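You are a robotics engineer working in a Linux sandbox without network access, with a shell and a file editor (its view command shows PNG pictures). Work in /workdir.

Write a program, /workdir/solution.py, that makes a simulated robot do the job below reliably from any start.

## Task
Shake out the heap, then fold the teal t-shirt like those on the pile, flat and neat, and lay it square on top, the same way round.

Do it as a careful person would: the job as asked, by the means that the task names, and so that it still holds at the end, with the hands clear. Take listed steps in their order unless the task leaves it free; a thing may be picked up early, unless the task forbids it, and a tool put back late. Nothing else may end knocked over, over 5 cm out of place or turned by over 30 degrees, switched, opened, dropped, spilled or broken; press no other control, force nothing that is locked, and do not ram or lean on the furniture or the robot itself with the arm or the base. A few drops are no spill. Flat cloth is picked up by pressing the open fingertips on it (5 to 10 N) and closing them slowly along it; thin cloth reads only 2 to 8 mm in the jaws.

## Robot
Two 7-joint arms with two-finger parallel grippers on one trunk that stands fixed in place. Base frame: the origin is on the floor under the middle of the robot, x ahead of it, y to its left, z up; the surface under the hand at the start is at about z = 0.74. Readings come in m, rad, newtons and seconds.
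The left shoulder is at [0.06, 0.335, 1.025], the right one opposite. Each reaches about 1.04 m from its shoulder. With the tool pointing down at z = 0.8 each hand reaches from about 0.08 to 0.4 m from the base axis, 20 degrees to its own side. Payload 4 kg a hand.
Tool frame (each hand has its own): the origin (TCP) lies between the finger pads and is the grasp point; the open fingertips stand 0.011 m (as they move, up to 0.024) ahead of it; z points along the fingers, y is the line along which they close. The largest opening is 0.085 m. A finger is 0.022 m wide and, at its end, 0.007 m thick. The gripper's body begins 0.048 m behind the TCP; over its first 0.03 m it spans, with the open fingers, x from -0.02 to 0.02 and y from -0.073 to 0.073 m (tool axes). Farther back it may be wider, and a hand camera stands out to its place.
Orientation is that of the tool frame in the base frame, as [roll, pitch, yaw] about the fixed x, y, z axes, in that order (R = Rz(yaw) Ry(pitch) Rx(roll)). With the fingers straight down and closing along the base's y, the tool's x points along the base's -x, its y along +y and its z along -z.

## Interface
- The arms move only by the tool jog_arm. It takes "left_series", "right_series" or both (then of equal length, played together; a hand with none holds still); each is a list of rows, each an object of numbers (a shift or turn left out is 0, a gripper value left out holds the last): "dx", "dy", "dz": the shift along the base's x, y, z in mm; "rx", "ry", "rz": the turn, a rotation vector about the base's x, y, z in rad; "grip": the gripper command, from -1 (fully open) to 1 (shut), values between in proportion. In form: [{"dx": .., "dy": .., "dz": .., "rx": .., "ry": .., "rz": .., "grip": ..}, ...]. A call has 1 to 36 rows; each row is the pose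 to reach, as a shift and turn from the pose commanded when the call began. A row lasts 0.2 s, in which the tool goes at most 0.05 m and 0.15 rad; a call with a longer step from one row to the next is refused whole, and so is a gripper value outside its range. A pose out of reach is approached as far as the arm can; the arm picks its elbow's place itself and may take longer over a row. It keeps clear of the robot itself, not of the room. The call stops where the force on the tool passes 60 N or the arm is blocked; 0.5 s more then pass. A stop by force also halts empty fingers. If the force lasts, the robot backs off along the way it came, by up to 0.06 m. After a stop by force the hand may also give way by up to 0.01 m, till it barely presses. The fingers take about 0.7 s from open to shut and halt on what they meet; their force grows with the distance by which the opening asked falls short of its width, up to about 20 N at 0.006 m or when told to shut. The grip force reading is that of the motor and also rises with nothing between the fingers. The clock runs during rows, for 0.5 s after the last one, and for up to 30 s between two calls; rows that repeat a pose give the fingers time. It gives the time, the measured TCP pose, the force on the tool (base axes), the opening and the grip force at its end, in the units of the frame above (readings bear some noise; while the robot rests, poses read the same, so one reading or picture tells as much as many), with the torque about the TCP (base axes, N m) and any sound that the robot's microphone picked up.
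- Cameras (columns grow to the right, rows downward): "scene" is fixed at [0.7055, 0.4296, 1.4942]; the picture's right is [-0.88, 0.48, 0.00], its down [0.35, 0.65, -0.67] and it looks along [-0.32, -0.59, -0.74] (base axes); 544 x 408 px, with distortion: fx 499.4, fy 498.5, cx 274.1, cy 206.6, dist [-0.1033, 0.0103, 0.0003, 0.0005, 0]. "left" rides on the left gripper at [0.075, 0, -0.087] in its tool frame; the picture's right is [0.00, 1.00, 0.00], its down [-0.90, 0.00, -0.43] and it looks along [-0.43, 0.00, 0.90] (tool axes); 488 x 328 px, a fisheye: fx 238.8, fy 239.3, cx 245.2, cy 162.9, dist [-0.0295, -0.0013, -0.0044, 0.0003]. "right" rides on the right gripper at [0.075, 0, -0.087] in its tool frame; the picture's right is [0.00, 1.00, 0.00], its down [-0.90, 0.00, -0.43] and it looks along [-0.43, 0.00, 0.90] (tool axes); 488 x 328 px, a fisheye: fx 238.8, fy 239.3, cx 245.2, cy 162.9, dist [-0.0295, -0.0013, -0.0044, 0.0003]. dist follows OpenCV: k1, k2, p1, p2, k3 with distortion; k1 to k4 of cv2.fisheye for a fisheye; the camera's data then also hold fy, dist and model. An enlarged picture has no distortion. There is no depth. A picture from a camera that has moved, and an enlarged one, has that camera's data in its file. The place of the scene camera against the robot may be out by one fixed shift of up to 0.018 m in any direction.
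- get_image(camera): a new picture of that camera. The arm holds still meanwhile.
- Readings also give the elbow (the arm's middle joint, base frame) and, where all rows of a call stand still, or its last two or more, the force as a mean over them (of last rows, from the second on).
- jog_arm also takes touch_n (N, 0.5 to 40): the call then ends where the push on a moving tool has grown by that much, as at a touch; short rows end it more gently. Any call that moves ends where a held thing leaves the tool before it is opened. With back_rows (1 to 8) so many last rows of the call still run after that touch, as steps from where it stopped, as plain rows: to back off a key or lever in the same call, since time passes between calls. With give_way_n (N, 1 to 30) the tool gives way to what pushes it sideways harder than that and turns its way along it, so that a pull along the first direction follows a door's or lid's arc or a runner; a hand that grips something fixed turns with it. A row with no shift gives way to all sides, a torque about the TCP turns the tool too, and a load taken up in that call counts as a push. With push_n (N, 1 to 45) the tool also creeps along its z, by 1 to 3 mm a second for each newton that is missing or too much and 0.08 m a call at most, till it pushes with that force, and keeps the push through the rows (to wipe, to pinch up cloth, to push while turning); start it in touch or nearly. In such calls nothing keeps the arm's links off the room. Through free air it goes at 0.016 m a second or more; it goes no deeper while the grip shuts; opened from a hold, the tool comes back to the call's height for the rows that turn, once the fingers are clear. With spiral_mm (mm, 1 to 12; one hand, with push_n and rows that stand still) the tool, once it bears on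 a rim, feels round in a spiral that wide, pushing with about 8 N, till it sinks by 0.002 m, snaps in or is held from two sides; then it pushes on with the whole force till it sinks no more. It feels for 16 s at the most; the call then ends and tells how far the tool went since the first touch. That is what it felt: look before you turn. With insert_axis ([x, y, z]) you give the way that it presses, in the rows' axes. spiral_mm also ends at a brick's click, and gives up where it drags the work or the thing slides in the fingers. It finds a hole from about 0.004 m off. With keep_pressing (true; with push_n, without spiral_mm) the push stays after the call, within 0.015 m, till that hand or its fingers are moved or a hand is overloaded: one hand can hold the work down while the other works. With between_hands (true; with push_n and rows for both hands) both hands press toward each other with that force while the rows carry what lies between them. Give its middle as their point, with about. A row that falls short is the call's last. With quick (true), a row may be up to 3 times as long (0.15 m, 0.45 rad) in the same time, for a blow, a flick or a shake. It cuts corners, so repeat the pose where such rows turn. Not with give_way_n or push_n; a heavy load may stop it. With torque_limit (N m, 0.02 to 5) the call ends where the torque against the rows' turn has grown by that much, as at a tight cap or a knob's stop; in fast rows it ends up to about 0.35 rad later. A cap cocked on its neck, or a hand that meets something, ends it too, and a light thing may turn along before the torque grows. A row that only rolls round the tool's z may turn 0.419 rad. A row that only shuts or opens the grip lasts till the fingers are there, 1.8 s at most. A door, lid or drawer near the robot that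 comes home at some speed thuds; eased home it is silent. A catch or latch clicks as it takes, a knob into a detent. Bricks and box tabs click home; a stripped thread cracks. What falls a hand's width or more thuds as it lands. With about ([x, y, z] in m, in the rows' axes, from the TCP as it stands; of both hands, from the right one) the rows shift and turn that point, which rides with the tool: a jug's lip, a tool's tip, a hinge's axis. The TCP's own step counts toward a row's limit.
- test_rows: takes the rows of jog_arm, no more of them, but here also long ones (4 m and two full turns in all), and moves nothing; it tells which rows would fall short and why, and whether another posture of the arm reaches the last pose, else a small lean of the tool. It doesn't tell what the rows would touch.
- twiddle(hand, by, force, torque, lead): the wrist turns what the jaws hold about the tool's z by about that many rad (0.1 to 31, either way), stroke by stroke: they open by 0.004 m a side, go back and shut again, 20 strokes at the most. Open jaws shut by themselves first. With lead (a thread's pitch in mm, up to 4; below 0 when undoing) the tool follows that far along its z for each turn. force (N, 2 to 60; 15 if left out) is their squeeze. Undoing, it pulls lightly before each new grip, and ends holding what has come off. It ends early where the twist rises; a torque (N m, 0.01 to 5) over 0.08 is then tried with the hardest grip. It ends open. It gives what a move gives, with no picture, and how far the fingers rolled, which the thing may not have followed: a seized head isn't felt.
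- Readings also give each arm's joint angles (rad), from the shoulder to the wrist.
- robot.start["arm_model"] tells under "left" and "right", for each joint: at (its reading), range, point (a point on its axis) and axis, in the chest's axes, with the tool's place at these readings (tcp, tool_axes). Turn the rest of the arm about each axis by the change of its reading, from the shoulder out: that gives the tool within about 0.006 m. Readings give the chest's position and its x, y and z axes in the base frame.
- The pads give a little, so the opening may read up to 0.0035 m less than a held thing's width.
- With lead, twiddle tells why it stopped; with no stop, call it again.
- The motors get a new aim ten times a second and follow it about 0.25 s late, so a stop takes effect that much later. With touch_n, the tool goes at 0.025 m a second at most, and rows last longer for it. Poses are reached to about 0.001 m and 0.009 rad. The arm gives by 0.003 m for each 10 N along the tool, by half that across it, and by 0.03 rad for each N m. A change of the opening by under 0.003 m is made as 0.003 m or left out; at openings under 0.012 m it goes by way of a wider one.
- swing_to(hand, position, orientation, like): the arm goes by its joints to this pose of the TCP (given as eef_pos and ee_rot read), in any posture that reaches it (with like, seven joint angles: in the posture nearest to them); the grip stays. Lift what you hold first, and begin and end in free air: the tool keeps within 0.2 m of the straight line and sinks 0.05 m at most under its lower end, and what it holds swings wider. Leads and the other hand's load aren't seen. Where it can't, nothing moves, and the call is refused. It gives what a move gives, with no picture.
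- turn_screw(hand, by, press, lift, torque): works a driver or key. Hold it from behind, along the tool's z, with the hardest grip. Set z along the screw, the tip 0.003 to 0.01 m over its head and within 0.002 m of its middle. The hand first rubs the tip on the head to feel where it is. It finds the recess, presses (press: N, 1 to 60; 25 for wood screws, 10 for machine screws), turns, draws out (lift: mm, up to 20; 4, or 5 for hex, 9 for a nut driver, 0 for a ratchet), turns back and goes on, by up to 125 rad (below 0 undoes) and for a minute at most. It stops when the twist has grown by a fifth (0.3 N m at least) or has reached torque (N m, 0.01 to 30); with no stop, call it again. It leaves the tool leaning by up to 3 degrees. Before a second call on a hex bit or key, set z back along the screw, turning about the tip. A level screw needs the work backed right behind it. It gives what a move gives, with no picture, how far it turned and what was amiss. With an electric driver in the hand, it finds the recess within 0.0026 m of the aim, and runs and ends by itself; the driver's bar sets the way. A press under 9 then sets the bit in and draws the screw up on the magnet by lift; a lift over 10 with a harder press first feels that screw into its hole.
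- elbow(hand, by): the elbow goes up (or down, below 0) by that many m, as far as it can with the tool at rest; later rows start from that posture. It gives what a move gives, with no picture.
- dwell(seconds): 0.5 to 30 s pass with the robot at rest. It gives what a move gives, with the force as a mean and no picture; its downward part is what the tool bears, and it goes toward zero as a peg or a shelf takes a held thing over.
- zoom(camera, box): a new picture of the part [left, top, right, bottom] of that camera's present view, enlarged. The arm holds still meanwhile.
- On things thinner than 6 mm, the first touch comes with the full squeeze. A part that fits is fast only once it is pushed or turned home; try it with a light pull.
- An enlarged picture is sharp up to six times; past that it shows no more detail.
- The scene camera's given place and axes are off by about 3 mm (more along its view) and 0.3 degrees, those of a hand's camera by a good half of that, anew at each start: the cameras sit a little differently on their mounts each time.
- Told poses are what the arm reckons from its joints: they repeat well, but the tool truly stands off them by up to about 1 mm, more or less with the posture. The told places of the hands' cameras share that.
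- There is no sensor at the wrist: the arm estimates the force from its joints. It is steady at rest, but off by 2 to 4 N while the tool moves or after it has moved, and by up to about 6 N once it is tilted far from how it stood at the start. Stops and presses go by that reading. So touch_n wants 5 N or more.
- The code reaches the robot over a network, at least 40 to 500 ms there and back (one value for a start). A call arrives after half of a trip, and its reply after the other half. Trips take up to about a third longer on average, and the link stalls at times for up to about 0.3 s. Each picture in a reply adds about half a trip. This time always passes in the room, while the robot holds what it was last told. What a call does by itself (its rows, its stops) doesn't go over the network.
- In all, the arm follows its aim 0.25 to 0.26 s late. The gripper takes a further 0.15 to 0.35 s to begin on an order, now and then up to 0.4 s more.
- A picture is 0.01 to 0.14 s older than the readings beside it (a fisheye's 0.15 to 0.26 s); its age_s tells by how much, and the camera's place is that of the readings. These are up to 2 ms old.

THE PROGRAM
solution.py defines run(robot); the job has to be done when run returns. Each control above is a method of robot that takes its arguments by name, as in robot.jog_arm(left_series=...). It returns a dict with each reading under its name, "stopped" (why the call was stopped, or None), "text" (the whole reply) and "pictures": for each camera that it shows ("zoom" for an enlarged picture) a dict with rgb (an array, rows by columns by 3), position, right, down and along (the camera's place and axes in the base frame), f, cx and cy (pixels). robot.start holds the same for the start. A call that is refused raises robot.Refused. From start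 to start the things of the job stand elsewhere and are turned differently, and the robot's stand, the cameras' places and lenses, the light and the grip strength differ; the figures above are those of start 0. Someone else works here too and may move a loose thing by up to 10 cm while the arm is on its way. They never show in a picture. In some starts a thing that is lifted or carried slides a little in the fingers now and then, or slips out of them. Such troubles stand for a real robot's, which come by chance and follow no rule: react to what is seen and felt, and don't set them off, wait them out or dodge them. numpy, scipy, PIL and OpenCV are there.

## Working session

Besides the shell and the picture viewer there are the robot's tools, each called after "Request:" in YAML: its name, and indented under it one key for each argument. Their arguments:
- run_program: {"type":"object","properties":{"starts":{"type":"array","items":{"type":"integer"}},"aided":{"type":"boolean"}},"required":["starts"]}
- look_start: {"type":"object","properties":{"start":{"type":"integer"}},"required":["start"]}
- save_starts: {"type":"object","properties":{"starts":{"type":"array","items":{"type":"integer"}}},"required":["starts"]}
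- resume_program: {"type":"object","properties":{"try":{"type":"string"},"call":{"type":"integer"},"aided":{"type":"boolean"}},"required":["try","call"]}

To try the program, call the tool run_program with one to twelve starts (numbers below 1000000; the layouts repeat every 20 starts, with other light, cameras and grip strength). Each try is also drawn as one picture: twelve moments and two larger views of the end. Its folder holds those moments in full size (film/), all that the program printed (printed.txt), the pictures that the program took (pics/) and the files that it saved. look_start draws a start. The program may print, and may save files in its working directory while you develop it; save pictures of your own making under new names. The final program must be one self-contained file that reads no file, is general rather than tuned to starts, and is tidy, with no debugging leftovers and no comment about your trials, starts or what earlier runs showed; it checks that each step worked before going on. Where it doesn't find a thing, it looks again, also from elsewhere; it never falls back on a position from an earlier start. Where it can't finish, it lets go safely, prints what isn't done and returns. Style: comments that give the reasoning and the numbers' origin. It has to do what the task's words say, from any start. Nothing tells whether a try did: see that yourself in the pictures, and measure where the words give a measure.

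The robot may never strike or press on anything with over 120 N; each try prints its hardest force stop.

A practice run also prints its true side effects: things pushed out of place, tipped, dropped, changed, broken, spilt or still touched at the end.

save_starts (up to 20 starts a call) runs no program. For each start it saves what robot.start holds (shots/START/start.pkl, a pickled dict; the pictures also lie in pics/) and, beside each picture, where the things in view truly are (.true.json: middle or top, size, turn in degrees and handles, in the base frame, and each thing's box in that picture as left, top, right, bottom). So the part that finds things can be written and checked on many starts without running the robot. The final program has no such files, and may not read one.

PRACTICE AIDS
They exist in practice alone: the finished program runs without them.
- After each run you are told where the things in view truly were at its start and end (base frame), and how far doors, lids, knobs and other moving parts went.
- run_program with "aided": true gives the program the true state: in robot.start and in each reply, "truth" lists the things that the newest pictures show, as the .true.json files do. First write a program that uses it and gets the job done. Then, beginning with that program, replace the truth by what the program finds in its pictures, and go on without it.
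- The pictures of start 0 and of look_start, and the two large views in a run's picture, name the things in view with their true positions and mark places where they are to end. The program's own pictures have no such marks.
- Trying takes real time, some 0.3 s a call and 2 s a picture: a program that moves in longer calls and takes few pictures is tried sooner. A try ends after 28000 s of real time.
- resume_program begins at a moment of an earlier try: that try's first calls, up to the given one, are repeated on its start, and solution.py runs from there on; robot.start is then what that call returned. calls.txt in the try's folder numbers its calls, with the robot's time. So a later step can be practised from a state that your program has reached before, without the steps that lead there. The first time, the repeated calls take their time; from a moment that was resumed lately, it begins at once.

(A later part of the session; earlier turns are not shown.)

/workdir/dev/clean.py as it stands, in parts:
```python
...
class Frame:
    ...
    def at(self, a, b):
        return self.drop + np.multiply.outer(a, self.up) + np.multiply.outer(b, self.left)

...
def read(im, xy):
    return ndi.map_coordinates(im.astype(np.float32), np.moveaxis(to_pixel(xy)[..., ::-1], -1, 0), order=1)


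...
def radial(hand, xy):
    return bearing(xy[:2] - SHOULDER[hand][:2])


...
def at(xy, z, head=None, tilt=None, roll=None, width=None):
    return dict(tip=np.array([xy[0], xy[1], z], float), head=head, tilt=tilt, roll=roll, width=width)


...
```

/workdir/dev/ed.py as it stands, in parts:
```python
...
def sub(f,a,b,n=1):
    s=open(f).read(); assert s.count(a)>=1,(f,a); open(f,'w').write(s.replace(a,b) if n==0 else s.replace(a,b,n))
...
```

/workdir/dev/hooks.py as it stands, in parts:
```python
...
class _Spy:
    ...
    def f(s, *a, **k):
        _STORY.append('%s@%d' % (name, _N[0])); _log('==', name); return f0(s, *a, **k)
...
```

```bash
cd /workdir; cat dev/m2.py; cat dev/m3.py
```

```text
# ---------------------------------------------------------------- moving

def tool(head, tilt, roll=0.):
    angles = np.stack(np.broadcast_arrays(roll, -tilt, head), -1)
    return Rot.from_euler('zyz', angles, degrees=True) * Rot.from_matrix(np.diag([1., -1, -1]))


def fingers(rotation):
    return rotation.as_matrix()[:, 2]


def radial(hand, xy):
    return bearing(xy[:2] - SHOULDER[hand][:2])


def wrist(hand, tip, head, tilt):
    t = rad(np.atleast_1d(tilt))
    along = np.c_[np.outer(np.sin(t), unit(head)), -np.cos(t)]
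    return tip - HAND * along - SHOULDER[hand], along


def lean(hand, tip, head, tilt, far=.705):
    tilts = np.arange(-50, 125, .5)
    w, along = wrist(hand, tip, head, tilts)
    d = length(w)
    bend = np.arccos((w * along).sum(1) / d) - np.arccos(np.clip((d * d + FOREARM ** 2 - UPPER_ARM ** 2) / (2 * d * FOREARM), -1, 1))
    trouble = np.maximum(d - far, 0) + np.maximum(.28 - d, 0) + .2 * np.maximum(bend - 1.88, 0)
    return tilts[np.argmin(abs(tilts - tilt) + 1e4 * trouble)]


def heading(hand, xy, direction):
    r = radial(hand, xy)
    limit = np.interp(length(xy - SHOULDER[hand][:2]), [.33, .4, .68, .76, .9], [20, 90, 90, 40, 15])
    return r + np.clip((bearing(direction) - r + 90) % 180 - 90, -limit, limit)


def chain(model, joints):
    turn, shift, axes, points = np.eye(3), np.array([0, 0, 1.025]), [], []
    for axis, point, zero, q in zip(np.array(model['axis']), np.array(model['point']), model['at'], joints):
        axes.append(turn @ axis)
        points.append(turn @ point + shift)
        joint = Rot.from_rotvec(axis * (q - zero)).as_matrix()
        shift, turn = shift + turn @ (point - joint @ point), turn @ joint
    return turn @ model['tcp'] + shift, Rot.from_matrix(turn @ np.array(model['tool_axes']).T), np.array(axes), np.array(points)


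def posture(model, hand, tip, rotation, swivel):
    reach = tip - HAND * fingers(rotation) - SHOULDER[hand]
    n, d = norm(reach), min(length(reach), .73)
    up = norm([0, 0, 1] - n * n[2])
    a = (UPPER_ARM ** 2 + d * d - FOREARM ** 2) / (2 * d)
    elbow = SHOULDER[hand] + n * a + np.sqrt(UPPER_ARM ** 2 - a * a) * (unit(swivel) @ [up, np.cross(up, n) * SIDE[hand]])
    q = np.array([-.3, .9, -.8, 1.4, .7, 1.3, -.6])
    for _ in range(60):
        tcp, now, axes, points = chain(model, q)
        error = np.r_[tip - TIP * fingers(rotation) - tcp, .3 * (rotation * now.inv()).as_rotvec(), .4 * (elbow - points[3])]
        jacobian = np.vstack([np.cross(axes, tcp - points).T, .3 * axes.T,
                              .4 * np.cross(axes, points[3] - points).T * (np.arange(7) < 3)])
        step = np.linalg.solve(jacobian.T @ jacobian + 1e-3 * np.eye(7), jacobian.T @ error)
        q += step * min(1, .15 / (abs(step).max() + 1e-9))
    return (q + np.pi) % (2 * np.pi) - np.pi


def at(xy, z, head=None, tilt=None, roll=None, width=None):
    return dict(tip=np.array([xy[0], xy[1], z], float), head=head, tilt=tilt, roll=roll, width=width)


def pair(x, y, z, span, tilt, turn=0):
    return {h: at([x, y] + SIDE[h] * span / 2 * unit(90 + turn), z, .4 * turn - 20 * SIDE[h], tilt) for h in HANDS}


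def jaws(hands, width, rows=1):
    return dict({h: dict(width=width) for h in hands}, rows=rows)


def let_go(hands, width=.025):
    return [jaws(hands, width * k) for k in (.33, .66, 1)]


def pause(rows):
    return dict(rows=rows)


class Arms:
    def __init__(self, robot):
        self.robot, self.last, self.angles, self.held = robot, robot.start, {}, set()

    def tcp(self, hand):
        return np.array(self.last[hand + '_eef_pos'])

    def rotation(self, hand):
        return Rot.from_euler('xyz', self.last[hand + '_ee_rot'])

    def tip(self, hand):
        return self.tcp(hand) + TIP * fingers(self.rotation(hand))

    def span(self):
        return length(self.tip(L) - self.tip(R))

    def holds(self, hand):
        return .001 < self.last[hand + '_width'] < .02

    def state(self, hand):
        if hand not in self.angles:
            m = self.rotation(hand).as_matrix()
            head = bearing([-m[1, 1], m[0, 1]])
            self.angles[hand] = np.r_[head, bearing([-m[2, 2], m[:2, 2] @ unit(head)]), 0]
        return np.r_[self.tip(hand), self.angles[hand]]

    def up(self, hands, dz):
        return {h: at(self.tip(h), self.tip(h)[2] + dz) for h in hands}

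    def plan(self, legs, step, turn):
        now = {h: self.state(h) for leg in legs for h in leg if h in HANDS}
        paths = {h: [] for h in now}
        share = np.linspace(0, 1, 41)[:, None]
        for leg in legs:
            dense, cost = {}, np.zeros(len(share) - 1)
            for h, start in now.items():
                goal, end = leg.get(h, {}), start.copy()
                if 'tip' in goal:
                    end[:3] = goal['tip']
                    if goal['head'] is not None:
                        end[3], end[5] = goal['head'], goal['roll'] or 0
                    end[4] = lean(h, end[:3], end[3], end[4] if goal['tilt'] is None else goal['tilt'], leg.get('far', .705))
                poses = start + share * (end - start)
                if 'tip' in goal:
                    poses[1:-1, 4] = [lean(h, p[:3], p[3], p[4], leg.get('far', .715)) for p in poses[1:-1]]
                rotations = tool(*poses[:, 3:].T)
                angle = (rotations[1:] * rotations[:-1].inv()).magnitude()
                way = length(np.diff(poses[:, :3], axis=0)) + TIP * angle
                cost = np.max([cost, way / leg.get('step', step), angle / turn], axis=0)
                dense[h], now[h] = poses, end
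            spent = np.r_[0, np.cumsum(cost + 1e-6)]
            rows = max(leg.get('rows', 1), int(np.ceil(spent[-1] - 1e-3)))
            for h in now:
                paths[h] += [(np.array([np.interp(spent[-1] * i / rows, spent, x) for x in dense[h].T]), leg.get(h, {}).get('width'))
                             for i in range(1, rows + 1)]
        return paths

    def row(self, hand, pose, width):
        rotation = tool(*pose[3:])
        shift = (pose[:3] - TIP * fingers(rotation) - self.tcp(hand)) * 1000
        turn = (rotation * self.rotation(hand).inv()).as_rotvec()
        row = dict(zip(('dx', 'dy', 'dz', 'rx', 'ry', 'rz'), map(float, [*shift, *turn])))
        if width is not None:
            row['grip'] = float(np.clip(1 - 2 * width / .085, -1, 1))
        return row

    def go(self, *legs, step=.045, turn=.135, short=.015, **options):
        paths = self.plan(legs, step, turn)
        for first in range(0, len(next(iter(paths.values()))), 36):
            part = {h: path[first:first + 36] for h, path in paths.items()}
            self.last = self.robot.jog_arm(**{h + '_series': [self.row(h, *r) for r in p] for h, p in part.items()}, **options)
            for h, p in part.items():
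                self.angles[h] = min((pose for pose, _ in p[::-1]), key=lambda pose: round(
                    (tool(*pose[3:]) * self.rotation(h).inv()).magnitude(), 1) + round(length(pose[:3] - self.tip(h)), 2))[3:]
                if any(width for _, width in p):
                    self.held.discard(h)
            if not all(map(self.holds, self.held)):
                raise Miss('the shirt slipped out of the fingers')
            if self.last['stopped'] and 'touch_n' in options:
                return
            if self.last['stopped'] or max(length(self.tip(h) - p[-1][0][:3]) for h, p in part.items()) > short:
                raise Miss('a move ended early: %s' % (self.last['stopped'] or 'out of reach'))

    def fast(self, *legs):
        self.go(*legs, step=.09, turn=.28, quick=True)

    def swing(self, hand, goal, swivel=35):
        angles = np.r_[goal['head'], lean(hand, goal['tip'], goal['head'], goal['tilt']), goal['roll'] or 0]
        rotation = tool(*angles)
        if length(self.tip(hand) - goal['tip']) > .005 or (rotation * self.rotation(hand).inv()).magnitude() > .03:
            like = posture(self.robot.start['arm_model'][hand], hand, goal['tip'], rotation, swivel)
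            self.last = self.robot.swing_to(hand=hand, position=(goal['tip'] - TIP * fingers(rotation)).tolist(),
                                            orientation=rotation.as_euler('xyz').tolist(), like=like.tolist())
        self.angles[hand] = angles

    def picture(self, camera):
        return self.robot.get_image(camera=camera)['pictures'][camera]

    def pinch(self, spots, width=.03, crossed=False, least=.001):
        low = {}
        for h, spot in spots.items():
            tilt = lean(h, spot['tip'] + [0, 0, .01], spot['head'], spot['tilt'])
            forward = .011 * np.cos(rad(tilt)) * np.clip(tilt / 20, -1, 1)
            low[h] = dict(spot, tilt=tilt, tip=spot['tip'] + [*forward * unit(spot['head']), .007 * abs(np.sin(rad(tilt)))])

        def level(dz, opening=None, **more):
            return dict({h: dict(s, tip=s['tip'] + [0, 0, dz], width=opening) for h, s in low.items()}, **more)

        for h in spots:
            self.swing(h, level(.16)[h], 50 if crossed and h == R else 35)
        for sink, opening, enough in (SINK, width, least), (SINK + .0015, width + .012, .001):
            self.fast(level(.07, opening), level(.018, step=.04), level(.004 - sink), level(-sink),
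                      *[level(.0005 * k - sink, opening * (1 - k / 4)) for k in (1, 2, 3, 4)], level(.004 - sink, rows=2))
            self.held |= {h for h in low if self.holds(h) and self.last[h + '_width'] > enough}
            low = {h: s for h, s in low.items() if h not in self.held}
            if not low:
                return
            self.fast(*let_go(low))
        raise Miss('the fingers got no cloth')

    def stretch(self, most=.78):
        apart = norm(self.tip(L) - self.tip(R)) * max(most - self.span(), .01) / 2
        ends = {h: self.tip(h) + SIDE[h] * apart for h in HANDS}
        self.go({h: at(p, p[2]) for h, p in ends.items()}, step=.005, touch_n=6)
        return self.span()


# ---------------------------------------------------------------- the job

VIEW = {L: at([.35, .14], 1.35, 0, 27), R: at([.35, -.18], 1.35, 0, 27)}
HEM_INSET, SIDE_INSET, SINK = .02, .013, .002
LINE, FOLDED = .138, .355
COLLAR_OVER, END_INSET, FOLD_IN, FOLD_OPEN, FOLD_SIDE, SEAM = False, .04, .012, .05, .03, False


class Job:
    def __init__(self, robot):
        self.arms = Arms(robot)
        self.pile = self.cams = self.middle = self.ends = self.span = None
        self.on_pile = self.away = False

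    def clear(self, hands=HANDS):
        arms = self.arms
        arms.fast({h: at(arms.tip(h), max(arms.tip(h)[2], TABLE + .14)) for h in hands}, jaws(hands, .085))

    def look(self, heaped=False):
        self.clear()
        for h in sorted(HANDS, key=lambda h: SIDE[h] * self.arms.tip(h)[1]):
            self.arms.swing(h, VIEW[h], 55)
        self.cams = [self.arms.picture(h) for h in HANDS]
        if self.pile is None or any(.025 < length(f.drop - self.pile.drop) < .14 for f in find_prints(top_view(self.cams[1], PILE_TOP))):
            self.find_pile()
        m = cloth_mask(self.cams, self.pile, heaped)
        if m is None:
            raise Miss('the shirt was not found')
        return m

    def look_down(self, xy):
        self.arms.swing(R, at(xy - [.04, 0], 1.2, 0, 22), 45)
        return self.arms.picture(R)

    def find_pile(self):
        seen = [f for cam in self.cams for f in find_prints(top_view(cam, PILE_TOP))]
        places = [f.at(.055, 0) for f in sorted(seen, key=lambda f: f.drop[1])[:1]]
        for xy in places + [np.array([x, y]) for y in (-.55, -.75) for x in (.45, .7)]:
            found = find_prints(top_view(self.look_down(xy), PILE_TOP))
            if found:
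                self.pile = min(found, key=lambda f: f.drop[1])
                self.middle = np.clip((LEFT_LIMIT + .015 + rectangle(self.pile, 0)[:, 1].max()) / 2, -.13, -.06)
                return
        raise Miss('the pile was not found')

    def face_up(self):
        return any(length(GRID[drop].mean(0) - self.pile.drop) > .15
                   for cam in self.cams for drop, _ in find_drops(top_view(cam, TABLE + .006)))

    # ---- shaking out

    def pinch_tips(self, m, tips, depth=.02):
        spots = {}
        for h, tip in tips.items():
            xy, inward = tip_spot(m, tip, depth)
            spots[h] = at(xy, TABLE, heading(h, xy, inward), 0)
        self.arms.pinch(spots, .04)

    def streak(self, hand, shakes):
        arms, other = self.arms, OTHER[hand]
        far, near = np.array({R: ([.76, -.02], [.33, -.24]), L: ([.72, -.15], [.3, .08])}[hand])
        head = radial(hand, far)
        arms.swing(other, VIEW[other], 55)
        arms.fast({**arms.up([hand], .12), other: dict(width=.085)}, {hand: at(far - [.08, 0], 1.2, head, 45)},
                  {hand: at(far, 1.53, head, 85)},
                  *[{hand: at(far - [dx, 0], 1.53 + dz), 'step': .14} for dx, dz in [(.1, -.05), (0, .02)] * shakes],
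                  pause(2), {hand: at(near, .93, radial(hand, near), 10), 'step': .075})
        self.cams = [arms.picture(other)]
        m = cloth_mask(self.cams, self.pile)
        if m is None:
            raise Miss('the drawn-out shirt was not seen')
        c = outline(m)
        tip = c[best(c, length(c - near) * ((c - near) @ (far - near) > 0))]
        if length(tip - near) < .25:
            raise Miss('the shirt did not come loose')
        self.pinch_tips(m, {other: tip})

    def shake_out(self, m):
        arms, c = self.arms, outline(m)
        tip = c[best(c, length(c - GRID[m].mean(0)))]
        hand = R if tip[1] < 0 else L
        self.pinch_tips(m, {hand: tip}, .025)
        self.streak(hand, 2)
        arms.fast(*let_go([hand], .06), arms.up([hand], .1))
        self.streak(OTHER[hand], 1)

    def hang(self, turn=0):
        arms, y = self.arms, self.middle
        span = min(arms.span() - .02, .55)
        arms.fast(arms.up(HANDS, .1), pair(.72 - .12 * abs(turn) / 90, y, 1.15, min(span, .45), 45, turn / 2), pair(.8, y, 1.45, span, 78))
        return arms.stretch() - .008

    def shakes(self, span):
        return [dict(pair(.8 + dx, self.middle, 1.45 + dz, span, 78), step=.14)
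                for dx, dz in [(-.06, .03), (.05, -.03), (-.06, .03), (.03, 0)]]

    def lay(self, span):
        arms, y, x = self.arms, self.middle, .94 - max(span - .45, 0) / 6
        arms.fast(*self.shakes(span), dict(pair(x, y, 1.43, span, 88), step=.04), pause(3), dict(pair(x - .05, y, 1.34, span, 80), step=.045),
                  dict(pair(.34, y, .86, min(span, .6), 10), step=.06))
        arms.go(pair(.27, y, TABLE + .02, min(span, .46), 0), *let_go(HANDS, .03), step=.03)
        self.ends, self.span, self.away = [arms.tip(h)[:2] for h in HANDS], span, False

    def lay_away(self, span):
        arms, y = self.arms, self.middle

        def both(x, z, tilt, inward, step):
            return dict({h: at([x, y + SIDE[h] * span / 2], z, -inward * SIDE[h], tilt) for h in HANDS}, step=step)

        arms.fast(*self.shakes(span), both(.4, 1.44, 72, 58, .065), dict(both(.28, 1.435, 72, 64, .03), rows=7), pause(4))
        arms.fast(both(.34, 1.37, 70, 60, .03), both(.62, 1.1, 50, 42, .055), both(.89, TABLE + .07, 40, 8, .055))
        arms.go(both(.95, TABLE + .012, 40, 8, .03), *let_go(HANDS, .03))
        self.ends, self.span, self.away = [arms.tip(h)[:2] for h in HANDS], span, True

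    def lay_from_hem(self, m, corners):
        side = norm(corners[L] - corners[R])
        out, spots = -across(side), {}
        for h in HANDS:
            xy = corner_spot(m, corners[h], out, SIDE[h] * side)
            spots[h] = at(xy, TABLE, heading(h, xy, out), 0)
        self.arms.pinch(spots, .04, least=.003)
        span = self.hang(wrap(bearing(side) - 90))
        (self.lay_away if .41 < span < .5 else self.lay)(span)

    def hang_by(self, m, tips):
        self.pinch_tips(m, dict(zip(HANDS, sorted(tips, key=lambda p: -p[1]))), .018)
        return self.hang()

    def turn_over(self, span):
        arms, span = self.arms, min(span, .52)
        arms.fast(*self.shakes(span), dict(pair(.7, 0, 1.44, span, 65, 45), step=.06), dict(pair(.56, .13, 1.41, span, 50, 90), step=.05),
                  pause(3), dict(pair(.56, .09, 1.33, span, 45, 90), step=.04), dict(pair(.56, -.17, 1.05, span, 15, 90), step=.06),
                  {L: at([.35, -.2], .85, -45, 30), R: at([.77, -.2], .85, 30, 20), 'step': .07})
        arms.go(arms.up(HANDS, -.06), *let_go(HANDS, .03), step=.03)
        m = self.look()
        c = outline(m)
        hems = [hem for hem in find_hems(m) if norm(hem[2] - hem[1])[0] < -.75]
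        corners = min(hems, key=lambda hem: hem[0])[1:] if hems else [c[best(c, c @ [x, 1])] for x in (.8, -.8)]
        if corners[0][0] < corners[1][0] + .25:
            raise Miss('the hem did not come to lie at the side')
        self.lay_from_hem(m, dict(zip(HANDS, corners)))

    def lay_again(self, m):
        c = outline(m)
        hems = [hem for hem in find_hems(m) if norm(hem[2] - hem[1])[1] > .75]
        near, far = ([c[best(c, c @ [x, y])] for y in (.8, -.8)] for x in (-1, 1))
        if self.face_up() and (hems or self.away):
            self.turn_over(self.hang_by(m, near))
        elif self.away:
            self.lay(self.hang_by(m, near))
        elif hems:
            self.lay_from_hem(m, dict(zip((R, L), min(hems, key=lambda hem: hem[0])[1:])))
        elif self.span < .5 and np.ptp(c[:, 0]) > .52:
            self.lay(self.hang_by(m, far))
        else:
            self.lay(self.hang_by(m, neighbouring_tips(m, self.ends)))

    def flat_frame(self, m):
        if not self.away or self.face_up():
            return None
        frame = centre_line(m, .06, .38)
        top, hem = ends(m, frame, np.linspace(-.15, .15, 31))
        widths = sides(m, frame, np.linspace(.1, .6, 21))
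        offset = collar_offset(m, frame)
        self.note('flat', frame.yaw, offset, top[::5], hem[::5], widths.min(1), widths.max(1))
        if abs(offset) < .03 and top.max() < .065 and hem.min() > .62 and widths.min() > .2:
            collar = frame.at(0, offset)
            return Frame(collar, norm(frame.at(hem.mean(), 0) - collar))

    def spread(self):
        for turn in range(12):
            m = self.look(heaped=self.ends is None)
            frame = self.flat_frame(m)
            if frame:
                return m, frame
            if self.ends and np.ptp(GRID[m][:, 0]) > .2:
                self.lay_again(m)
            else:
                self.shake_out(m)
                self.lay(self.hang())
        raise Miss('the shirt did not come to lie flat')

    # ---- folding

    def fold_side(self, m, frame, hand):
        arms, other, out = self.arms, OTHER[hand], SIDE[hand] * frame.left
        c = outline(m)
        a, b = frame.local(c)
        b *= SIDE[hand]
        hem = corner_spot(m, c[best(c, a + b)], frame.up, out)
        cuff = tip_spot(m, c[best(c, b - .35 * a - (a > .28))], .018)[0]
        if SEAM:
            cuff = frame.at(ends(m, frame, SIDE[hand] * .21)[0] + .016, SIDE[hand] * .21)
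        tilt = {L: 45, R: 15}[other]
        spots = {hand: at(hem, TABLE, radial(hand, hem), 20), other: at(cuff, TABLE, 80 * SIDE[hand], tilt)}
        arms.pinch(spots, .036, crossed=True)
        radius = {h: (s['tip'][:2] - frame.drop) @ out - LINE for h, s in spots.items()}
        self.note('flap', radius[hand], radius[other])

        def arc(inward, up):
            return {h: at(s['tip'][:2] - inward * radius[h] * out + (.004 if h == hand else -.004) * frame.up,
                          TABLE + .012 + up * radius[h], None, None if h == hand else tilt + 8 * inward) for h, s in spots.items()}

        arms.go(arc(.05, .2), arc(.85, .95), arc(1.15, .85), arc(1.85, .15), arc(1.93, .03), *let_go(HANDS), step=.02)

    def fold_over(self, m):
        arms, frame = self.arms, centre_line(m, .04, .6)
        self.note('strip', frame.yaw, collar_offset(m, frame), *sides(m, frame, np.linspace(.05, .63, 11)))
        hem = np.median(ends(m, frame, np.linspace(-.11, .11, 9))[1])
        end, way = (0, 1) if COLLAR_OVER else (1, -1)
        b = [1, -1] * (sides(m, frame, .06 if COLLAR_OVER else hem - .04) - END_INSET)
        a = ends(m, frame, b)[end] + way * .016
        goal = 2 * FOLDED - a + (-.025 if COLLAR_OVER else 0)
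        self.note('over', hem, a, b, goal)
        arms.pinch({h: at(frame.at(a[i], b[i]), TABLE + .001, -15 * SIDE[h], 0) for i, h in enumerate(HANDS)}, .036, least=.003)

        def arc(part, z, tilt):
            return {h: at(frame.at(a[i] + part * (goal[i] - a[i]), b[i] + .002 * SIDE[h]), TABLE + z, None, tilt) for i, h in enumerate(HANDS)}

        arms.go(arc(.03, .04, None), arc(.42, .26, 40 - 30 * COLLAR_OVER), arc(.6, .24, 35 - 25 * COLLAR_OVER), step=.035)
        arms.go(arc(.95, .055, 20), arc(1, .028, 15), *let_go(HANDS), step=.028)

    def lay_on_pile(self, m):
        arms, frame = self.arms, centre_line(m, .04, .3)
        self.find_pile()
        near, far = ends(m, frame, np.linspace(-.11, .11, 23))
        size = far.max() if COLLAR_OVER else np.median(far)
        self.note('packet', frame.yaw, near[::4], far[::4], *sides(m, frame, np.linspace(.04, size - .03, 7)))
        end, way = (0, 1) if COLLAR_OVER else (1, -1)
        b = [1, -1] * (sides(m, frame, .04 if COLLAR_OVER else size - .04) - FOLD_SIDE)
        a = ends(m, frame, b)[end] + way * FOLD_IN
        arms.pinch({h: at(frame.at(a[i], b[i]), TABLE + .002, frame.yaw - 90 * SIDE[h], 25) for i, h in enumerate(HANDS)}, FOLD_OPEN, least=.004)
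        span = length(frame.at(a[0], b[0]) - frame.at(a[1], b[1])) + .004
        goal = self.pile.shifted((NEAR + COLLAR - size) / 2 + FOLD_IN - .008, 0)

        def ridge(f, a, z, head, tilt):
            return {L: at(f.at(a, span / 2), z, head, tilt), R: at(f.at(a, -span / 2), z, f.yaw + 90, 15), 'far': .724}

        here, above = frame.shifted(a.mean(), b.mean()), goal.shifted(size + .012, 0)
        reach = np.r_[above.at(0, span / 2), PILE_TOP + size + .015] - SHOULDER[L]
        above = Frame(above.drop - max(length(reach) - 1.052, 0) * norm(reach[:2]), above.up)
        self.note('start', size, length(reach) - 1.052)
        arms.go(ridge(here, .005 * way, TABLE + .04, here.yaw - 90, 25), ridge(here, .12 * way, PILE_TOP + size + .03, -75, 45), step=.03)
        self.on_pile = True
        arms.go(ridge(above, 0, PILE_TOP + size + .015, bearing(reach), 70), pause(5), step=.03, short=.03)
        arms.go(ridge(above, -.025, PILE_TOP + size - .04, bearing(reach), 70), ridge(goal, .035, PILE_TOP + .05, -80, 45),
                ridge(goal, 0, PILE_TOP + .022, -85, 40), *let_go(HANDS), step=.025)
        self.clear()
        arms.swing(L, VIEW[L], 55)

    def frame_on_pile(self):
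        self.cams = [self.look_down(self.pile.at(.055, 0))]
        found = find_prints(top_view(self.cams[0], PILE_TOP + .02))
        if not found:
            raise Miss('the print does not show on the pile')
        self.note('on pile', *self.pile.local(found[0].drop), found[0].yaw - self.pile.yaw)

    def note(self, *things):
        pass

    def recover(self):
        arms = self.arms
        arms.held.clear()
        for h in HANDS:
            if arms.holds(h) and arms.tip(h)[2] > TABLE + .1:
                arms.fast(jaws([OTHER[h]], .085, 4))
                arms.swing(OTHER[h], VIEW[OTHER[h]], 55)
                arms.fast({h: at([.55, -.06], max(arms.tip(h)[2], 1.05), -25 * SIDE[h], 30)}, {h: at([.5, -.06], TABLE + .14, None, 10)})
                break
        arms.fast(jaws(HANDS, .04, 4))
        self.ends, self.away = None, False


def run(robot):
    job = Job(robot)
    for attempt in range(3):
        try:
            m, frame = job.spread()
            for hand in R, L:
                job.fold_side(m, frame, hand)
                m = job.look()
            job.fold_over(m)
            job.lay_on_pile(job.look())
            job.frame_on_pile()
            return
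        except (Miss, robot.Refused) as problem:
            print('not done:', problem)
            job.recover()
            if job.on_pile:
                return
```

```bash
cd /workdir; cat dev/hooks.py dev/variants.py dev/mk.sh dev/ed.py dev/dry.py; cat dev/looks.py dev/folds.py
```

```text
# ======== practice hooks (not part of the final program)
import time, json, sys
_T0 = time.time(); _N = [0]; _LOG = open('log.txt', 'w')
def _f(v): return str(np.round(np.asarray(v, float)).astype(int).tolist()).replace(' ', '')
def _log(*a): print(*a, file=_LOG, flush=True)
def _say(*a): print(*a, flush=True); _log(*a)
class _Spy:
    def __init__(s, r): s.r = r; s.start = r.start; s.Refused = r.Refused; s.tee = None; s.last = r.start
    def __getattr__(s, name):
        def call(**k):
            _N[0] += 1; fr = sys._getframe(1); names = []
            while fr and len(names) < 4:
                if fr.f_code.co_name not in ('go', 'fast', '<listcomp>', '<dictcomp>'): names.append(fr.f_code.co_name)
                fr = fr.f_back
            res = getattr(s.r, name)(**k)
            if 'left_eef_pos' in res: s.last = res
            if name in ('jog_arm', 'swing_to'):
                extra = [l[:170] for l in res['text'].split('\n') if l and not l.startswith(('clock', 'left_', 'right_', 'chest', 'truth', 'left joints', 'right joints')) and 'stops so far' not in l]
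                _log(_N[0], name[:5], '<'.join(names[:2]), 't=%.0f/%.0f' % (res['clock'], time.time() - _T0), *['%s%s w%.1f F%.0f q%.1f,%.1f' % (h[0], _f(np.array(res[h + '_eef_pos']) * 1e3), res[h + '_width'] * 1e3, res[h + '_contact_force'][2], res[h + '_joint angles'][0], res[h + '_joint angles'][6]) for h in HANDS], extra or '')
            if name == 'jog_arm' and names[0] in SNAP: s.r.get_image(camera='scene'); _log('   snap', names[0])
            for t in res.get('truth') or []:
                if 'neck' in t and name == 'get_image': s.tee = t; json.dump(t, open('truth%03d.json' % _N[0], 'w'))
            return res
        return call
_J = [None]; _IM = [None, '']
def _mark(ps):
    if _IM[0] is None: return
    for p in ps: cv2.circle(_IM[0], tuple(np.round(to_pixel(np.asarray(p[:2]))).astype(int).tolist()), 5, (255, 0, 0), 2)
    cv2.imwrite(_IM[1], _IM[0][..., ::-1])
_mask0 = cloth_mask
def cloth_mask(cams, pile, heaped=False):
    m = _mask0(cams, pile, heaped); v = [top_view(c, TABLE + .004) for c in cams]
    im = v[-1] if len(v) == 1 else np.where((v[1].sum(-1) < 150)[..., None] & (tealness(v[1]) < .04)[..., None], v[0], v[1])
    _IM[0] = np.clip(im * 1.15, 0, 255).astype(np.uint8).copy(); _IM[1] = 'look%03d.png' % _N[0]
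    if m is not None:
        cv2.polylines(_IM[0], [to_pixel(outline(m)).round().astype(np.int32)], True, (255, 0, 255)); np.savez_compressed('mask%03d.npz' % _N[0], m=m)
    _mark([]); t = _J[0].arms.robot.tee
    if t: _log('   TRUE', _f(np.array(t['own_corners'] + [t['neck']])[:, :2] * 1e3), t['lies_open'])
    return m
_pinch0 = Arms.pinch
def _pinch(s, spots, *a, **k):
    if not _J[0].on_pile: _mark([v['tip'] for v in spots.values()])
    return _pinch0(s, spots, *a, **k)
Arms.pinch = _pinch
_stretch0 = Arms.stretch
def _stretch(s, *a):
    d = _stretch0(s, *a); _log('  span %.3f' % d); _STORY.append('%.0f' % (d * 1e3)); return d
Arms.stretch = _stretch
_STORY = []
def _note(s, tag, *things): _log('  ', tag, *[_f(np.asarray(t) * (1e3 if np.max(np.abs(t)) < .7 else 1)) for t in things])
Job.note = _note
def _told(name):
    f0 = getattr(Job, name)
    def f(s, *a, **k):
        _STORY.append('%s@%d' % (name, _N[0])); _log('==', name); return f0(s, *a, **k)
    setattr(Job, name, f)
for _n in 'shake_out lay_from_hem turn_over hang_by fold_side fold_over lay_on_pile recover'.split(): _told(_n)
_fop0 = Job.frame_on_pile
def _fop(s):
    try: return _fop0(s)
    finally:
        cam = s.cams[0]; c = project(cam, np.r_[s.pile.at(.055, 0), PILE_TOP]); x, y = int(c[0]), int(np.clip(c[1], 135, 193))
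        z = s.arms.robot.zoom(camera='right', box=[x - 135, y - 135, x + 135, y + 135])['pictures']['zoom']
        A, B = np.meshgrid(np.arange(.295, -.185, -.001), np.arange(.26, -.22, -.001), indexing='ij')
        uv = project(z, np.dstack([s.pile.at(A, B), np.full_like(A, PILE_TOP + .01)])); im = cv2.remap(z['rgb'], uv[..., 0], uv[..., 1], cv2.INTER_LINEAR)
        im = np.clip(im * (190 / np.median(im[:20].reshape(-1, 3), axis=0)), 0, 255).astype(np.uint8)
        for a in COLLAR, NEAR:
            for b in HALF, -HALF: cv2.drawMarker(im, (int((.26 - b) * 1e3), int((.295 - a) * 1e3)), (255, 0, 0), cv2.MARKER_CROSS, 9)
        cv2.imwrite('pile%03d.png' % _N[0], im[..., ::-1]); t = s.arms.robot.tee
        if t: _log('   TRUE', _f(np.array(s.pile.local(np.array(t['own_corners'] + [t['neck']])[:, :2])).T * 1e3), _f(np.array(s.pile.local(np.array(t['corners'])[:, :2])).T * 1e3), t['top_z'])
Job.frame_on_pile = _fop
_init0 = Job.__init__
def _init(s, r): _J[0] = s; _init0(s, r)
Job.__init__ = _init
_look0 = Job.look
def _look(s, *a, **k):
    if time.time() - _T0 > LIMIT + 1200 * (sys._getframe(1).f_code.co_name != 'spread'): raise SystemExit
    return _look0(s, *a, **k)
Job.look = _look
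_run0 = run
def run(robot):
    layout = min(STARTS, key=lambda s: length(np.array(STARTS[s]) - robot.start['right_eef_pos']))
    globals().update(VARIANTS.get(layout, {})); _say('variant', layout, VARIANTS.get(layout))
    try: _run0(_Spy(robot))
    except SystemExit: _say('time limit')
    finally: _say(*_STORY, 'calls', _N[0], 'real %.0f' % (time.time() - _T0))
STARTS = [[0.4423, -0.1257, 1.0549], [0.4416, -0.1288, 1.1021], [0.4248, -0.1774, 1.1186], [0.4199, -0.1877, 1.0909], [0.4317, -0.1576, 1.0821], [0.5138, -0.1769, 1.0177], [0.4129, -0.2016, 1.0912], [0.419, -0.1894, 1.0931], [0.4389, -0.1368, 1.1114], [0.5, -0.2135, 1.0236], [0.4272, -0.1698, 1.1198], [0.4429, -0.1241, 1.105], [0.4131, -0.2036, 1.1241], [0.4378, -0.1405, 1.1241], [0.5138, -0.1766, 1.0394], [0.4307, -0.1599, 1.0903], [0.435, -0.1488, 1.056], [0.4918, -0.2295, 1.0596], [0.4267, -0.1717, 1.0757], [0.4951, -0.2259, 1.0338]]
STARTS = {0: [0.4423, -0.1257, 1.0549], 1: [0.4416, -0.1288, 1.1021], 2: [0.4248, -0.1774, 1.1186], 3: [0.4199, -0.1877, 1.0909], 4: [0.4317, -0.1576, 1.0821], 5: [0.5138, -0.1769, 1.0177], 6: [0.4129, -0.2016, 1.0912], 7: [0.419, -0.1894, 1.0931], 8: [0.4389, -0.1368, 1.1114], 9: [0.5, -0.2135, 1.0236], 10: [0.4272, -0.1698, 1.1198], 11: [0.4429, -0.1241, 1.105], 12: [0.4131, -0.2036, 1.1241], 13: [0.4378, -0.1405, 1.1241], 14: [0.5138, -0.1766, 1.0394], 15: [0.4307, -0.1599, 1.0903], 16: [0.435, -0.1488, 1.056], 17: [0.4918, -0.2295, 1.0596], 18: [0.4267, -0.1717, 1.0757], 19: [0.4951, -0.2259, 1.0338], 22: [0.4952, -0.2233, 1.0557], 30: [0.4388, -0.1359, 1.1027], 34: [0.4158, -0.1957, 1.0802], 39: [0.5007, -0.2113, 1.0422], 25: [0.4862, -0.2435, 1.0177], 29: [0.4357, -0.1459, 1.0881], 42: [0.5033, -0.2041, 1.0396], 50: [0.4313, -0.1589, 1.1135], 54: [0.4332, -0.1539, 1.1048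], 59: [0.5198, -0.1594, 1.038]}
LIMIT = 2500; SNAP = "lay", "lay_away", "fold_over", "lay_on_pile", "turn_over"
VARIANTS = {2: dict(), 10: dict(END_INSET=.025), 14: dict(FOLD_IN=.025, FOLD_OPEN=.04), 19: dict(FOLD_SIDE=.045), 5: dict(SEAM=True), 9: dict(COLLAR_OVER=True),
            22: dict(COLLAR_OVER=True, END_INSET=.025, FOLD_SIDE=.045), 30: dict(FOLD_IN=.018, FOLD_OPEN=.065, FOLD_SIDE=.04), 34: dict(COLLAR_OVER=True, SEAM=True), 39: dict(END_INSET=.025, FOLD_SIDE=.022),
            12: dict(), 15: dict()}
cd /workdir; cat dev/m1.py dev/m2.py dev/m3.py > dev/clean.py; cat dev/clean.py dev/hooks.py dev/variants.py > solution.py
m1,m2,m3='/workdir/dev/m1.py','/workdir/dev/m2.py','/workdir/dev/m3.py'
def sub(f,a,b,n=1):
    s=open(f).read(); assert s.count(a)>=1,(f,a); open(f,'w').write(s.replace(a,b) if n==0 else s.replace(a,b,n))
def between(f,a,b,new):
    s=open(f).read(); i=s.index(a); j=s.index(b,i); open(f,'w').write(s[:i]+new+s[j:])
import sys; sys.path.insert(0,'/workdir/dev')
import fake,pickle
exec(open('/workdir/dev/clean.py').read())
for a in sys.argv[2:]: exec(a)
def shape(f,pts): return fill(np.array([f.at(a,b) for a,b in pts]+[f.at(a,-b) for a,b in pts[::-1]]))
FLAT=[(.68,.228),(.26,.228),(.26,.29),(.1,.3),(.03,.135),(0,.07),(.016,0)]; STRIP=[(.68,.14),(.03,.14),(0,.07),(.016,0)]; PACK=[(.355,.14),(.03,.14),(0,.07),(.016,0)]
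find_prints=find_drops=lambda *a:[]; top_view=lambda *a:None
M=[shape(Frame(np.array([.28,-.1]),unit(0)),FLAT)]
cloth_mask=lambda *a,**k:M[0]
PILES=pickle.load(open('/workdir/dev/piles.pkl','rb'))
def new(s):
    j=Job(fake.Fake()); j.pile=Frame(*PILES[s]); j.middle=np.clip((.19+rectangle(j.pile,0)[:,1].max())/2,-.13,-.06); j.find_pile=lambda:j.look_down(j.pile.at(.055,0)); j.look(); return j
def attempt(name,f):
    print(name)
    try: f()
    except Miss as e: print('   MISS',e)
if 'u' in sys.argv[1]:
  for s in 7,12:
    j=new(s); r=j.arms.robot; y=j.middle
    r.span=.45; m=shape(Frame(np.array([.02,y]),unit(5)),FLAT)&(GRID[...,0]>.25); j.span=.6; attempt('hem',lambda:j.lay_again(m)); j.look()
    M[0]=m=shape(Frame(np.array([.28,y]),unit(0)),FLAT); r.span=.58; attempt('T',lambda:j.lay_again(m)); j.look()
    j.away=True; j.face_up=lambda:True; M[0]=shape(Frame(np.array([.56,-.6]),unit(90)),FLAT)&(GRID[...,1]>-.28); r.span=.48; attempt('turn',lambda:j.lay_again(m))
if 'f' in sys.argv[1]:
    for s in 7,8,12,18,10:
        j=new(s); j.note=lambda *a:print('    ',a[0],*[np.round(x,3) for x in a[1:]]) if a[0] in('start',) or s==7 else 0
        f=Frame(np.array([.28,j.middle]),unit(2)); M[0]=m=shape(f,FLAT); j.away=True; fr=j.flat_frame(m)
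        for h in R,L: attempt('side %d %s'%(s,h),lambda:j.fold_side(m,fr,h)); j.look()
        attempt('over',lambda:j.fold_over(shape(f,STRIP))); j.look()
        attempt('pile',lambda:j.lay_on_pile(shape(Frame(f.at(.7,0),-f.up) if COLLAR_OVER else f,PACK)))
import glob,cv2,numpy as np,sys,json,os
run=sys.argv[1]; starts=sys.argv[2].split(','); first=int(sys.argv[3]) if len(sys.argv)>3 else 0; n=int(sys.argv[4]) if len(sys.argv)>4 else 9; w=1500//n
rows=[]
for s in starts:
    ims=[]
    for f in sorted(glob.glob(f'runs/{run}_start{s}/look*.png'))[first:first+n]:
        im=cv2.imread(f); t=f.replace('look','truth').replace('png','json')
        ts=[x for x in sorted(glob.glob(f'runs/{run}_start{s}/truth*.json')) if x<=t]
        if ts:
            T=json.load(open(ts[-1]))
            for p,c in zip(T['own_corners']+[T['neck']],[(0,255,255),(0,255,255),(255,0,0),(255,0,0),(255,255,255)]): cv2.drawMarker(im,(int((.36-p[1])/.002),int((1.1-p[0])/.002)),c,cv2.MARKER_TILTED_CROSS,12,3)
        im=cv2.resize(im[70:470,40:440],(w,w),interpolation=cv2.INTER_AREA); cv2.putText(im,f'{s}/{f[-7:-4]}',(2,12),0,.4,(0,0,255)); ims.append(im)
    while len(ims)<n: ims.append(np.zeros((w,w,3),np.uint8))
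    rows.append(np.hstack(ims))
cv2.imwrite('pics/t.png',np.vstack(rows))
import sys,glob,cv2,numpy as np
run=sys.argv[1]; starts=sys.argv[2].split(','); n=int(sys.argv[3]) if len(sys.argv)>3 else 6; w=1500//n; rows=[]
for s in starts:
    d=f'runs/{run}_start{s}/'; ims=[]
    log=open(d+'log.txt').read(); import re
    h=[int(x) for x in re.findall(r'halve@(\d+)',log)]
    fs=[f for f in sorted(glob.glob(d+'look*.png')) if h and int(f[-7:-4])>=h[0]-2][:2]+sorted(glob.glob(d+'pile*.png'))
    if len(fs)>n: fs=fs[:n-1]+fs[-1:]
    for f in fs:
        im=cv2.imread(f)
        if 'look' in f: im=im[70:450,50:430]
        im=cv2.resize(im,(w,w),interpolation=cv2.INTER_AREA); cv2.putText(im,f'{s}/{f[-7:-4]}',(2,12),0,.45,(0,0,255)); ims.append(im)
    while len(ims)<n: ims.append(np.zeros((w,w,3),np.uint8))
    rows.append(np.hstack(ims))
cv2.imwrite('pics/t.png',np.vstack(rows))
```

```bash
cd /workdir; python3 - <<'E'
exec(open('/workdir/dev/ed.py').read())
sub(m3,"""            return {L: at(f.at(a, span / 2), z, head, tilt), R: at(f.at(a, -span / 2), z, f.yaw + 90, 15), 'far': .724}
""","""            right = f.at(a, -span / 2)
            way = radial(R, right) + 45
            return {L: at(f.at(a, span / 2), z, head, tilt), R: at(right, z, way, 25, f.yaw + 90 - way), 'far': .724}
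""".replace('way','lean_to'))
E
sed -i "s/halve@/fold_side@/; s/\[:2\]+sorted/[:5]+sorted/" dev/folds.py
sh dev/mk.sh; mkdir -p /tmp/w; cd /tmp/w; python3 /workdir/dev/dry.py f 2>&1 | tail -50 | cut -c1-220;  python3 /workdir/dev/dry.py f COLLAR_OVER=True 2>&1 | tail -40 | cut -c1-220; cat /workdir/dev/fake.py
```

```text
    ['new', 'look', 'clear'] gap 0.23 low 0.97 q1 [0.1 0. ] [0.1 0. ] [np.float64(2.7), np.float64(2.4)]
side 8 right
    swing gap 0.03 ['<lambda>', 'fold_side', 'pinch']
    ['<lambda>', 'fold_side', 'pinch'] gap 0.05 low 0.80 q1 [ 0.6 -0.1] [ 0.8 -0.1] [np.float64(-0.0), np.float64(-0.3)]
    ['attempt', '<lambda>', 'fold_side'] gap 0.08 low 0.78 q1 [-0.1 -0.1] [0.8 0.2] [np.float64(0.8), np.float64(-0.6)]
side 8 left
over
pile
     start 0.356 -0.16
    ['attempt', '<lambda>', 'lay_on_pile'] gap 0.09 low 0.87 q1 [ 0.9 -1.7] [ 1.2 -0.7] [np.float64(0.8), np.float64(3.0)]
    ['<lambda>', 'lay_on_pile', 'clear'] gap 0.09 low 0.95 q1 [ 1.3 -1.8] [ 1.3 -1.8] [np.float64(0.7), np.float64(3.0)]
    ['new', 'look', 'clear'] gap 0.23 low 0.97 q1 [0.1 0. ] [0.1 0. ] [np.float64(2.7), np.float64(2.4)]
side 12 right
    swing gap 0.03 ['<lambda>', 'fold_side', 'pinch']
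    ['<lambda>', 'fold_side', 'pinch'] gap 0.05 low 0.80 q1 [ 0.7 -0.2] [ 0.8 -0.1] [np.float64(0.1), np.float64(-0.3)]
    ['attempt', '<lambda>', 'fold_side'] gap 0.06 low 0.78 q1 [ 0.1 -0.2] [0.8 0.1] [np.float64(0.8), np.float64(-0.5)]
side 12 left
    ['attempt', '<lambda>', 'fold_side'] gap 0.12 low 0.80 q1 [ 0.1 -0.4] [0.5 0.5] [np.float64(-0.6), np.float64(0.6)]
over
    ['<lambda>', 'fold_over', 'pinch'] gap 0.13 low 0.79 q1 [ 0.3 -0. ] [ 0.3 -0. ] [np.float64(-0.7), np.float64(-0.0)]
pile
     start 0.356 0.063
    ['attempt', '<lambda>', 'lay_on_pile'] gap 0.10 low 0.87 q1 [ 1.  -1.8] [ 1.3 -1. ] [np.float64(0.8), np.float64(2.8)]
    ['<lambda>', 'lay_on_pile', 'clear'] gap 0.10 low 0.95 q1 [ 1.4 -1.9] [ 1.4 -1.9] [np.float64(0.7), np.float64(2.8)]
    ['new', 'look', 'clear'] gap 0.23 low 0.97 q1 [0.1 0. ] [0.1 0. ] [np.float64(2.7), np.float64(2.4)]
side 18 right
    swing gap 0.03 ['<lambda>', 'fold_side', 'pinch']
    ['<lambda>', 'fold_side', 'pinch'] gap 0.05 low 0.80 q1 [ 0.7 -0.2] [ 0.8 -0.1] [np.float64(0.1), np.float64(-0.3)]
    ['attempt', '<lambda>', 'fold_side'] gap 0.06 low 0.78 q1 [ 0.1 -0.2] [0.8 0.1] [np.float64(0.8), np.float64(-0.5)]
side 18 left
    ['attempt', '<lambda>', 'fold_side'] gap 0.12 low 0.80 q1 [ 0.1 -0.4] [0.5 0.5] [np.float64(-0.6), np.float64(0.6)]
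over
    ['<lambda>', 'fold_over', 'pinch'] gap 0.13 low 0.79 q1 [ 0.3 -0. ] [ 0.3 -0. ] [np.float64(-0.7), np.float64(-0.0)]
pile
     start 0.356 -0.043
    ['attempt', '<lambda>', 'lay_on_pile'] gap 0.09 low 0.87 q1 [ 1.  -1.7] [ 1.3 -0.9] [np.float64(0.4), np.float64(3.0)]
    ['<lambda>', 'lay_on_pile', 'clear'] gap 0.09 low 0.95 q1 [ 1.3 -1.8] [ 1.3 -1.8] [np.float64(0.3), np.float64(3.0)]
    ['new', 'look', 'clear'] gap 0.23 low 0.97 q1 [0.1 0. ] [0.1 0. ] [np.float64(2.7), np.float64(2.4)]
side 10 right
    swing gap 0.03 ['<lambda>', 'fold_side', 'pinch']
    ['<lambda>', 'fold_side', 'pinch'] gap 0.05 low 0.80 q1 [ 0.7 -0.2] [ 0.8 -0.1] [np.float64(0.1), np.float64(-0.3)]
    ['attempt', '<lambda>', 'fold_side'] gap 0.06 low 0.78 q1 [ 0.1 -0.2] [0.8 0.1] [np.float64(0.8), np.float64(-0.5)]
side 10 left
    ['attempt', '<lambda>', 'fold_side'] gap 0.12 low 0.80 q1 [ 0.1 -0.4] [0.5 0.5] [np.float64(-0.6), np.float64(0.6)]
over
    ['<lambda>', 'fold_over', 'pinch'] gap 0.13 low 0.79 q1 [ 0.3 -0. ] [ 0.3 -0. ] [np.float64(-0.7), np.float64(-0.0)]
pile
     start 0.356 0.018
    ['attempt', '<lambda>', 'lay_on_pile'] gap 0.09 low 0.87 q1 [ 1.  -1.8] [ 1.4 -0.9] [np.float64(0.8), np.float64(2.9)]
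    ['<lambda>', 'lay_on_pile', 'clear'] gap 0.09 low 0.95 q1 [ 1.4 -1.9] [ 1.4 -1.9] [np.float64(0.7), np.float64(2.9)]
pile
     start 0.358 -0.159
    ['attempt', '<lambda>', 'lay_on_pile'] gap 0.09 low 0.87 q1 [ 0.9 -1.7] [ 1.3 -0.7] [np.float64(0.8), np.float64(2.9)]
    ['<lambda>', 'lay_on_pile', 'clear'] gap 0.09 low 0.95 q1 [ 1.3 -1.8] [ 1.3 -1.8] [np.float64(0.7), np.float64(2.9)]
    ['new', 'look', 'clear'] gap 0.23 low 0.97 q1 [0.1 0. ] [0.1 0. ] [np.float64(2.7), np.float64(2.4)]
side 12 right
    swing gap 0.03 ['<lambda>', 'fold_side', 'pinch']
    ['<lambda>', 'fold_side', 'pinch'] gap 0.05 low 0.80 q1 [ 0.7 -0.2] [ 0.8 -0.1] [np.float64(0.1), np.float64(-0.3)]
    ['attempt', '<lambda>', 'fold_side'] gap 0.06 low 0.78 q1 [ 0.1 -0.2] [0.8 0.1] [np.float64(0.8), np.float64(-0.5)]
side 12 left
    ['attempt', '<lambda>', 'fold_side'] gap 0.12 low 0.80 q1 [ 0.1 -0.4] [0.5 0.5] [np.float64(-0.6), np.float64(0.6)]
over
pile
     start 0.358 0.064
    ['attempt', '<lambda>', 'lay_on_pile'] gap 0.10 low 0.87 q1 [ 1.  -1.8] [ 1.3 -1. ] [np.float64(0.8), np.float64(2.8)]
    ['<lambda>', 'lay_on_pile', 'clear'] gap 0.10 low 0.95 q1 [ 1.4 -1.9] [ 1.4 -1.9] [np.float64(0.7), np.float64(2.7)]
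    ['new', 'look', 'clear'] gap 0.23 low 0.97 q1 [0.1 0. ] [0.1 0. ] [np.float64(2.7), np.float64(2.4)]
side 18 right
    swing gap 0.03 ['<lambda>', 'fold_side', 'pinch']
    ['<lambda>', 'fold_side', 'pinch'] gap 0.05 low 0.80 q1 [ 0.7 -0.2] [ 0.8 -0.1] [np.float64(0.1), np.float64(-0.3)]
    ['attempt', '<lambda>', 'fold_side'] gap 0.06 low 0.78 q1 [ 0.1 -0.2] [0.8 0.1] [np.float64(0.8), np.float64(-0.5)]
side 18 left
    ['attempt', '<lambda>', 'fold_side'] gap 0.12 low 0.80 q1 [ 0.1 -0.4] [0.5 0.5] [np.float64(-0.6), np.float64(0.6)]
over
pile
     start 0.358 -0.043
    ['attempt', '<lambda>', 'lay_on_pile'] gap 0.08 low 0.87 q1 [ 1.  -1.7] [ 1.3 -0.9] [np.float64(0.4), np.float64(2.9)]
    ['<lambda>', 'lay_on_pile', 'clear'] gap 0.09 low 0.95 q1 [ 1.3 -1.8] [ 1.3 -1.8] [np.float64(0.3), np.float64(2.9)]
    ['new', 'look', 'clear'] gap 0.23 low 0.97 q1 [0.1 0. ] [0.1 0. ] [np.float64(2.7), np.float64(2.4)]
side 10 right
    swing gap 0.03 ['<lambda>', 'fold_side', 'pinch']
    ['<lambda>', 'fold_side', 'pinch'] gap 0.05 low 0.80 q1 [ 0.7 -0.2] [ 0.8 -0.1] [np.float64(0.1), np.float64(-0.3)]
    ['attempt', '<lambda>', 'fold_side'] gap 0.06 low 0.78 q1 [ 0.1 -0.2] [0.8 0.1] [np.float64(0.8), np.float64(-0.5)]
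side 10 left
    ['attempt', '<lambda>', 'fold_side'] gap 0.12 low 0.80 q1 [ 0.1 -0.4] [0.5 0.5] [np.float64(-0.6), np.float64(0.6)]
over
pile
     start 0.358 0.019
    ['attempt', '<lambda>', 'lay_on_pile'] gap 0.09 low 0.87 q1 [ 1.  -1.8] [ 1.4 -1. ] [np.float64(0.8), np.float64(2.8)]
    ['<lambda>', 'lay_on_pile', 'clear'] gap 0.09 low 0.95 q1 [ 1.4 -1.9] [ 1.4 -1.9] [np.float64(0.7), np.float64(2.8)]
"""Kinematics-only stand-in: catches code errors and unreachable rows before a real run."""
import traceback,sys,pickle,numpy as np,json
sys.path.insert(0,'/workdir/dev')
from kin import *
class Fake:
    span=.45
    class Refused(Exception): pass
    def __init__(s,start=0):
        s.start=pickle.load(open(f'/workdir/shots/{start}/start.pkl','rb')); s.start['truth']=json.load(open(f'/workdir/shots/{start}/pics/000_right.true.json'))['things']
        s.st=dict(s.start); s.q={h:np.array(s.st[h+'_joint angles']) for h in('left','right')}
    def out(s):
        for h in s.q:
            P,T=fk(h,s.q[h]); s.st[h+'_eef_pos']=P.tolist(); s.st[h+'_ee_rot']=Rot.from_matrix(T).as_euler('xyz').tolist(); s.st[h+'_joint angles']=s.q[h].tolist(); s.st[h+'_elbow']=fk(h,s.q[h],True)[3][3].tolist()
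        s.st['text']=''; return dict(s.st)
    def jog_arm(s,left_series=None,right_series=None,quick=False,**kw):
        ser={h:r for h,r in(('left',left_series),('right',right_series)) if r}; n=len(left_series or right_series); assert n<=36 and all(len(r)==n for r in ser.values())
        st={h:(np.array(s.st[h+'_eef_pos']),Rot.from_euler('xyz',s.st[h+'_ee_rot'])) for h in ser}; pv=dict(st); k=3 if quick else 1; g=9; Q1=[]; low=9
        for i in range(n):
            for h in ser:
                r=ser[h][i]; P,T=st[h]; pp,pr=pv[h]
                p=P+np.array([r.get(a,0) for a in('dx','dy','dz')])/1e3; Q=Rot.from_rotvec([r.get(a,0) for a in('rx','ry','rz')])*T
                assert np.linalg.norm(p-pp)<=.05*k and (Q*pr.inv()).magnitude()<=.15*k,(h,i,np.linalg.norm(p-pp),(Q*pr.inv()).magnitude())
                assert -1<=r.get('grip',0)<=1
                if 'grip' in r: s.st[h+'_width']=max(.004,(1-r['grip'])*.0425)
                pv[h]=p,Q; s.q[h],e=track(h,s.q[h],p,Q)
                if e>.003: print('   SHORT',h,i,p.round(3),round(e,3),s.q[h].round(2))
                P,r=skeleton(h,s.q[h]); low=min(low,(P[:22,2]-r[:22]).min())
            g=min(g,gap(s.q)); Q1.append([s.q[h][0] for h in s.q])
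            if kw.get('touch_n') and np.linalg.norm(fk('left',s.q['left'])[0]-fk('right',s.q['right'])[0])>s.span: break
        if g<.06 or low<.8 or np.abs(Q1).max()>2 or max(abs(q[6]) for q in s.q.values())>2.7: print('   ',[f.name for f in traceback.extract_stack()[-6:-1] if f.name not in('go','fast','<module>')],'gap %.2f low %.2f q1'%(g,low),np.min(Q1,0).round(1),np.max(Q1,0).round(1),[q[6].round(1) for q in s.q.values()])
        s.st['stopped']='touch' if kw.get('touch_n') else None
        s.st['clock']+=.6+.2*n
        return s.out()
    def swing_to(s,hand,position,orientation,like=None):
        s.q[hand],e=track(hand,like,np.array(position),Rot.from_euler('xyz',orientation),200); assert e<.003
        if gap(s.q)<.06: print('    swing gap %.2f'%gap(s.q),[f.name for f in traceback.extract_stack()[-5:-2]])
        return s.out()
    def get_image(s,camera):
        o=s.out(); return o
    def zoom(s,**k): return s.out()
```

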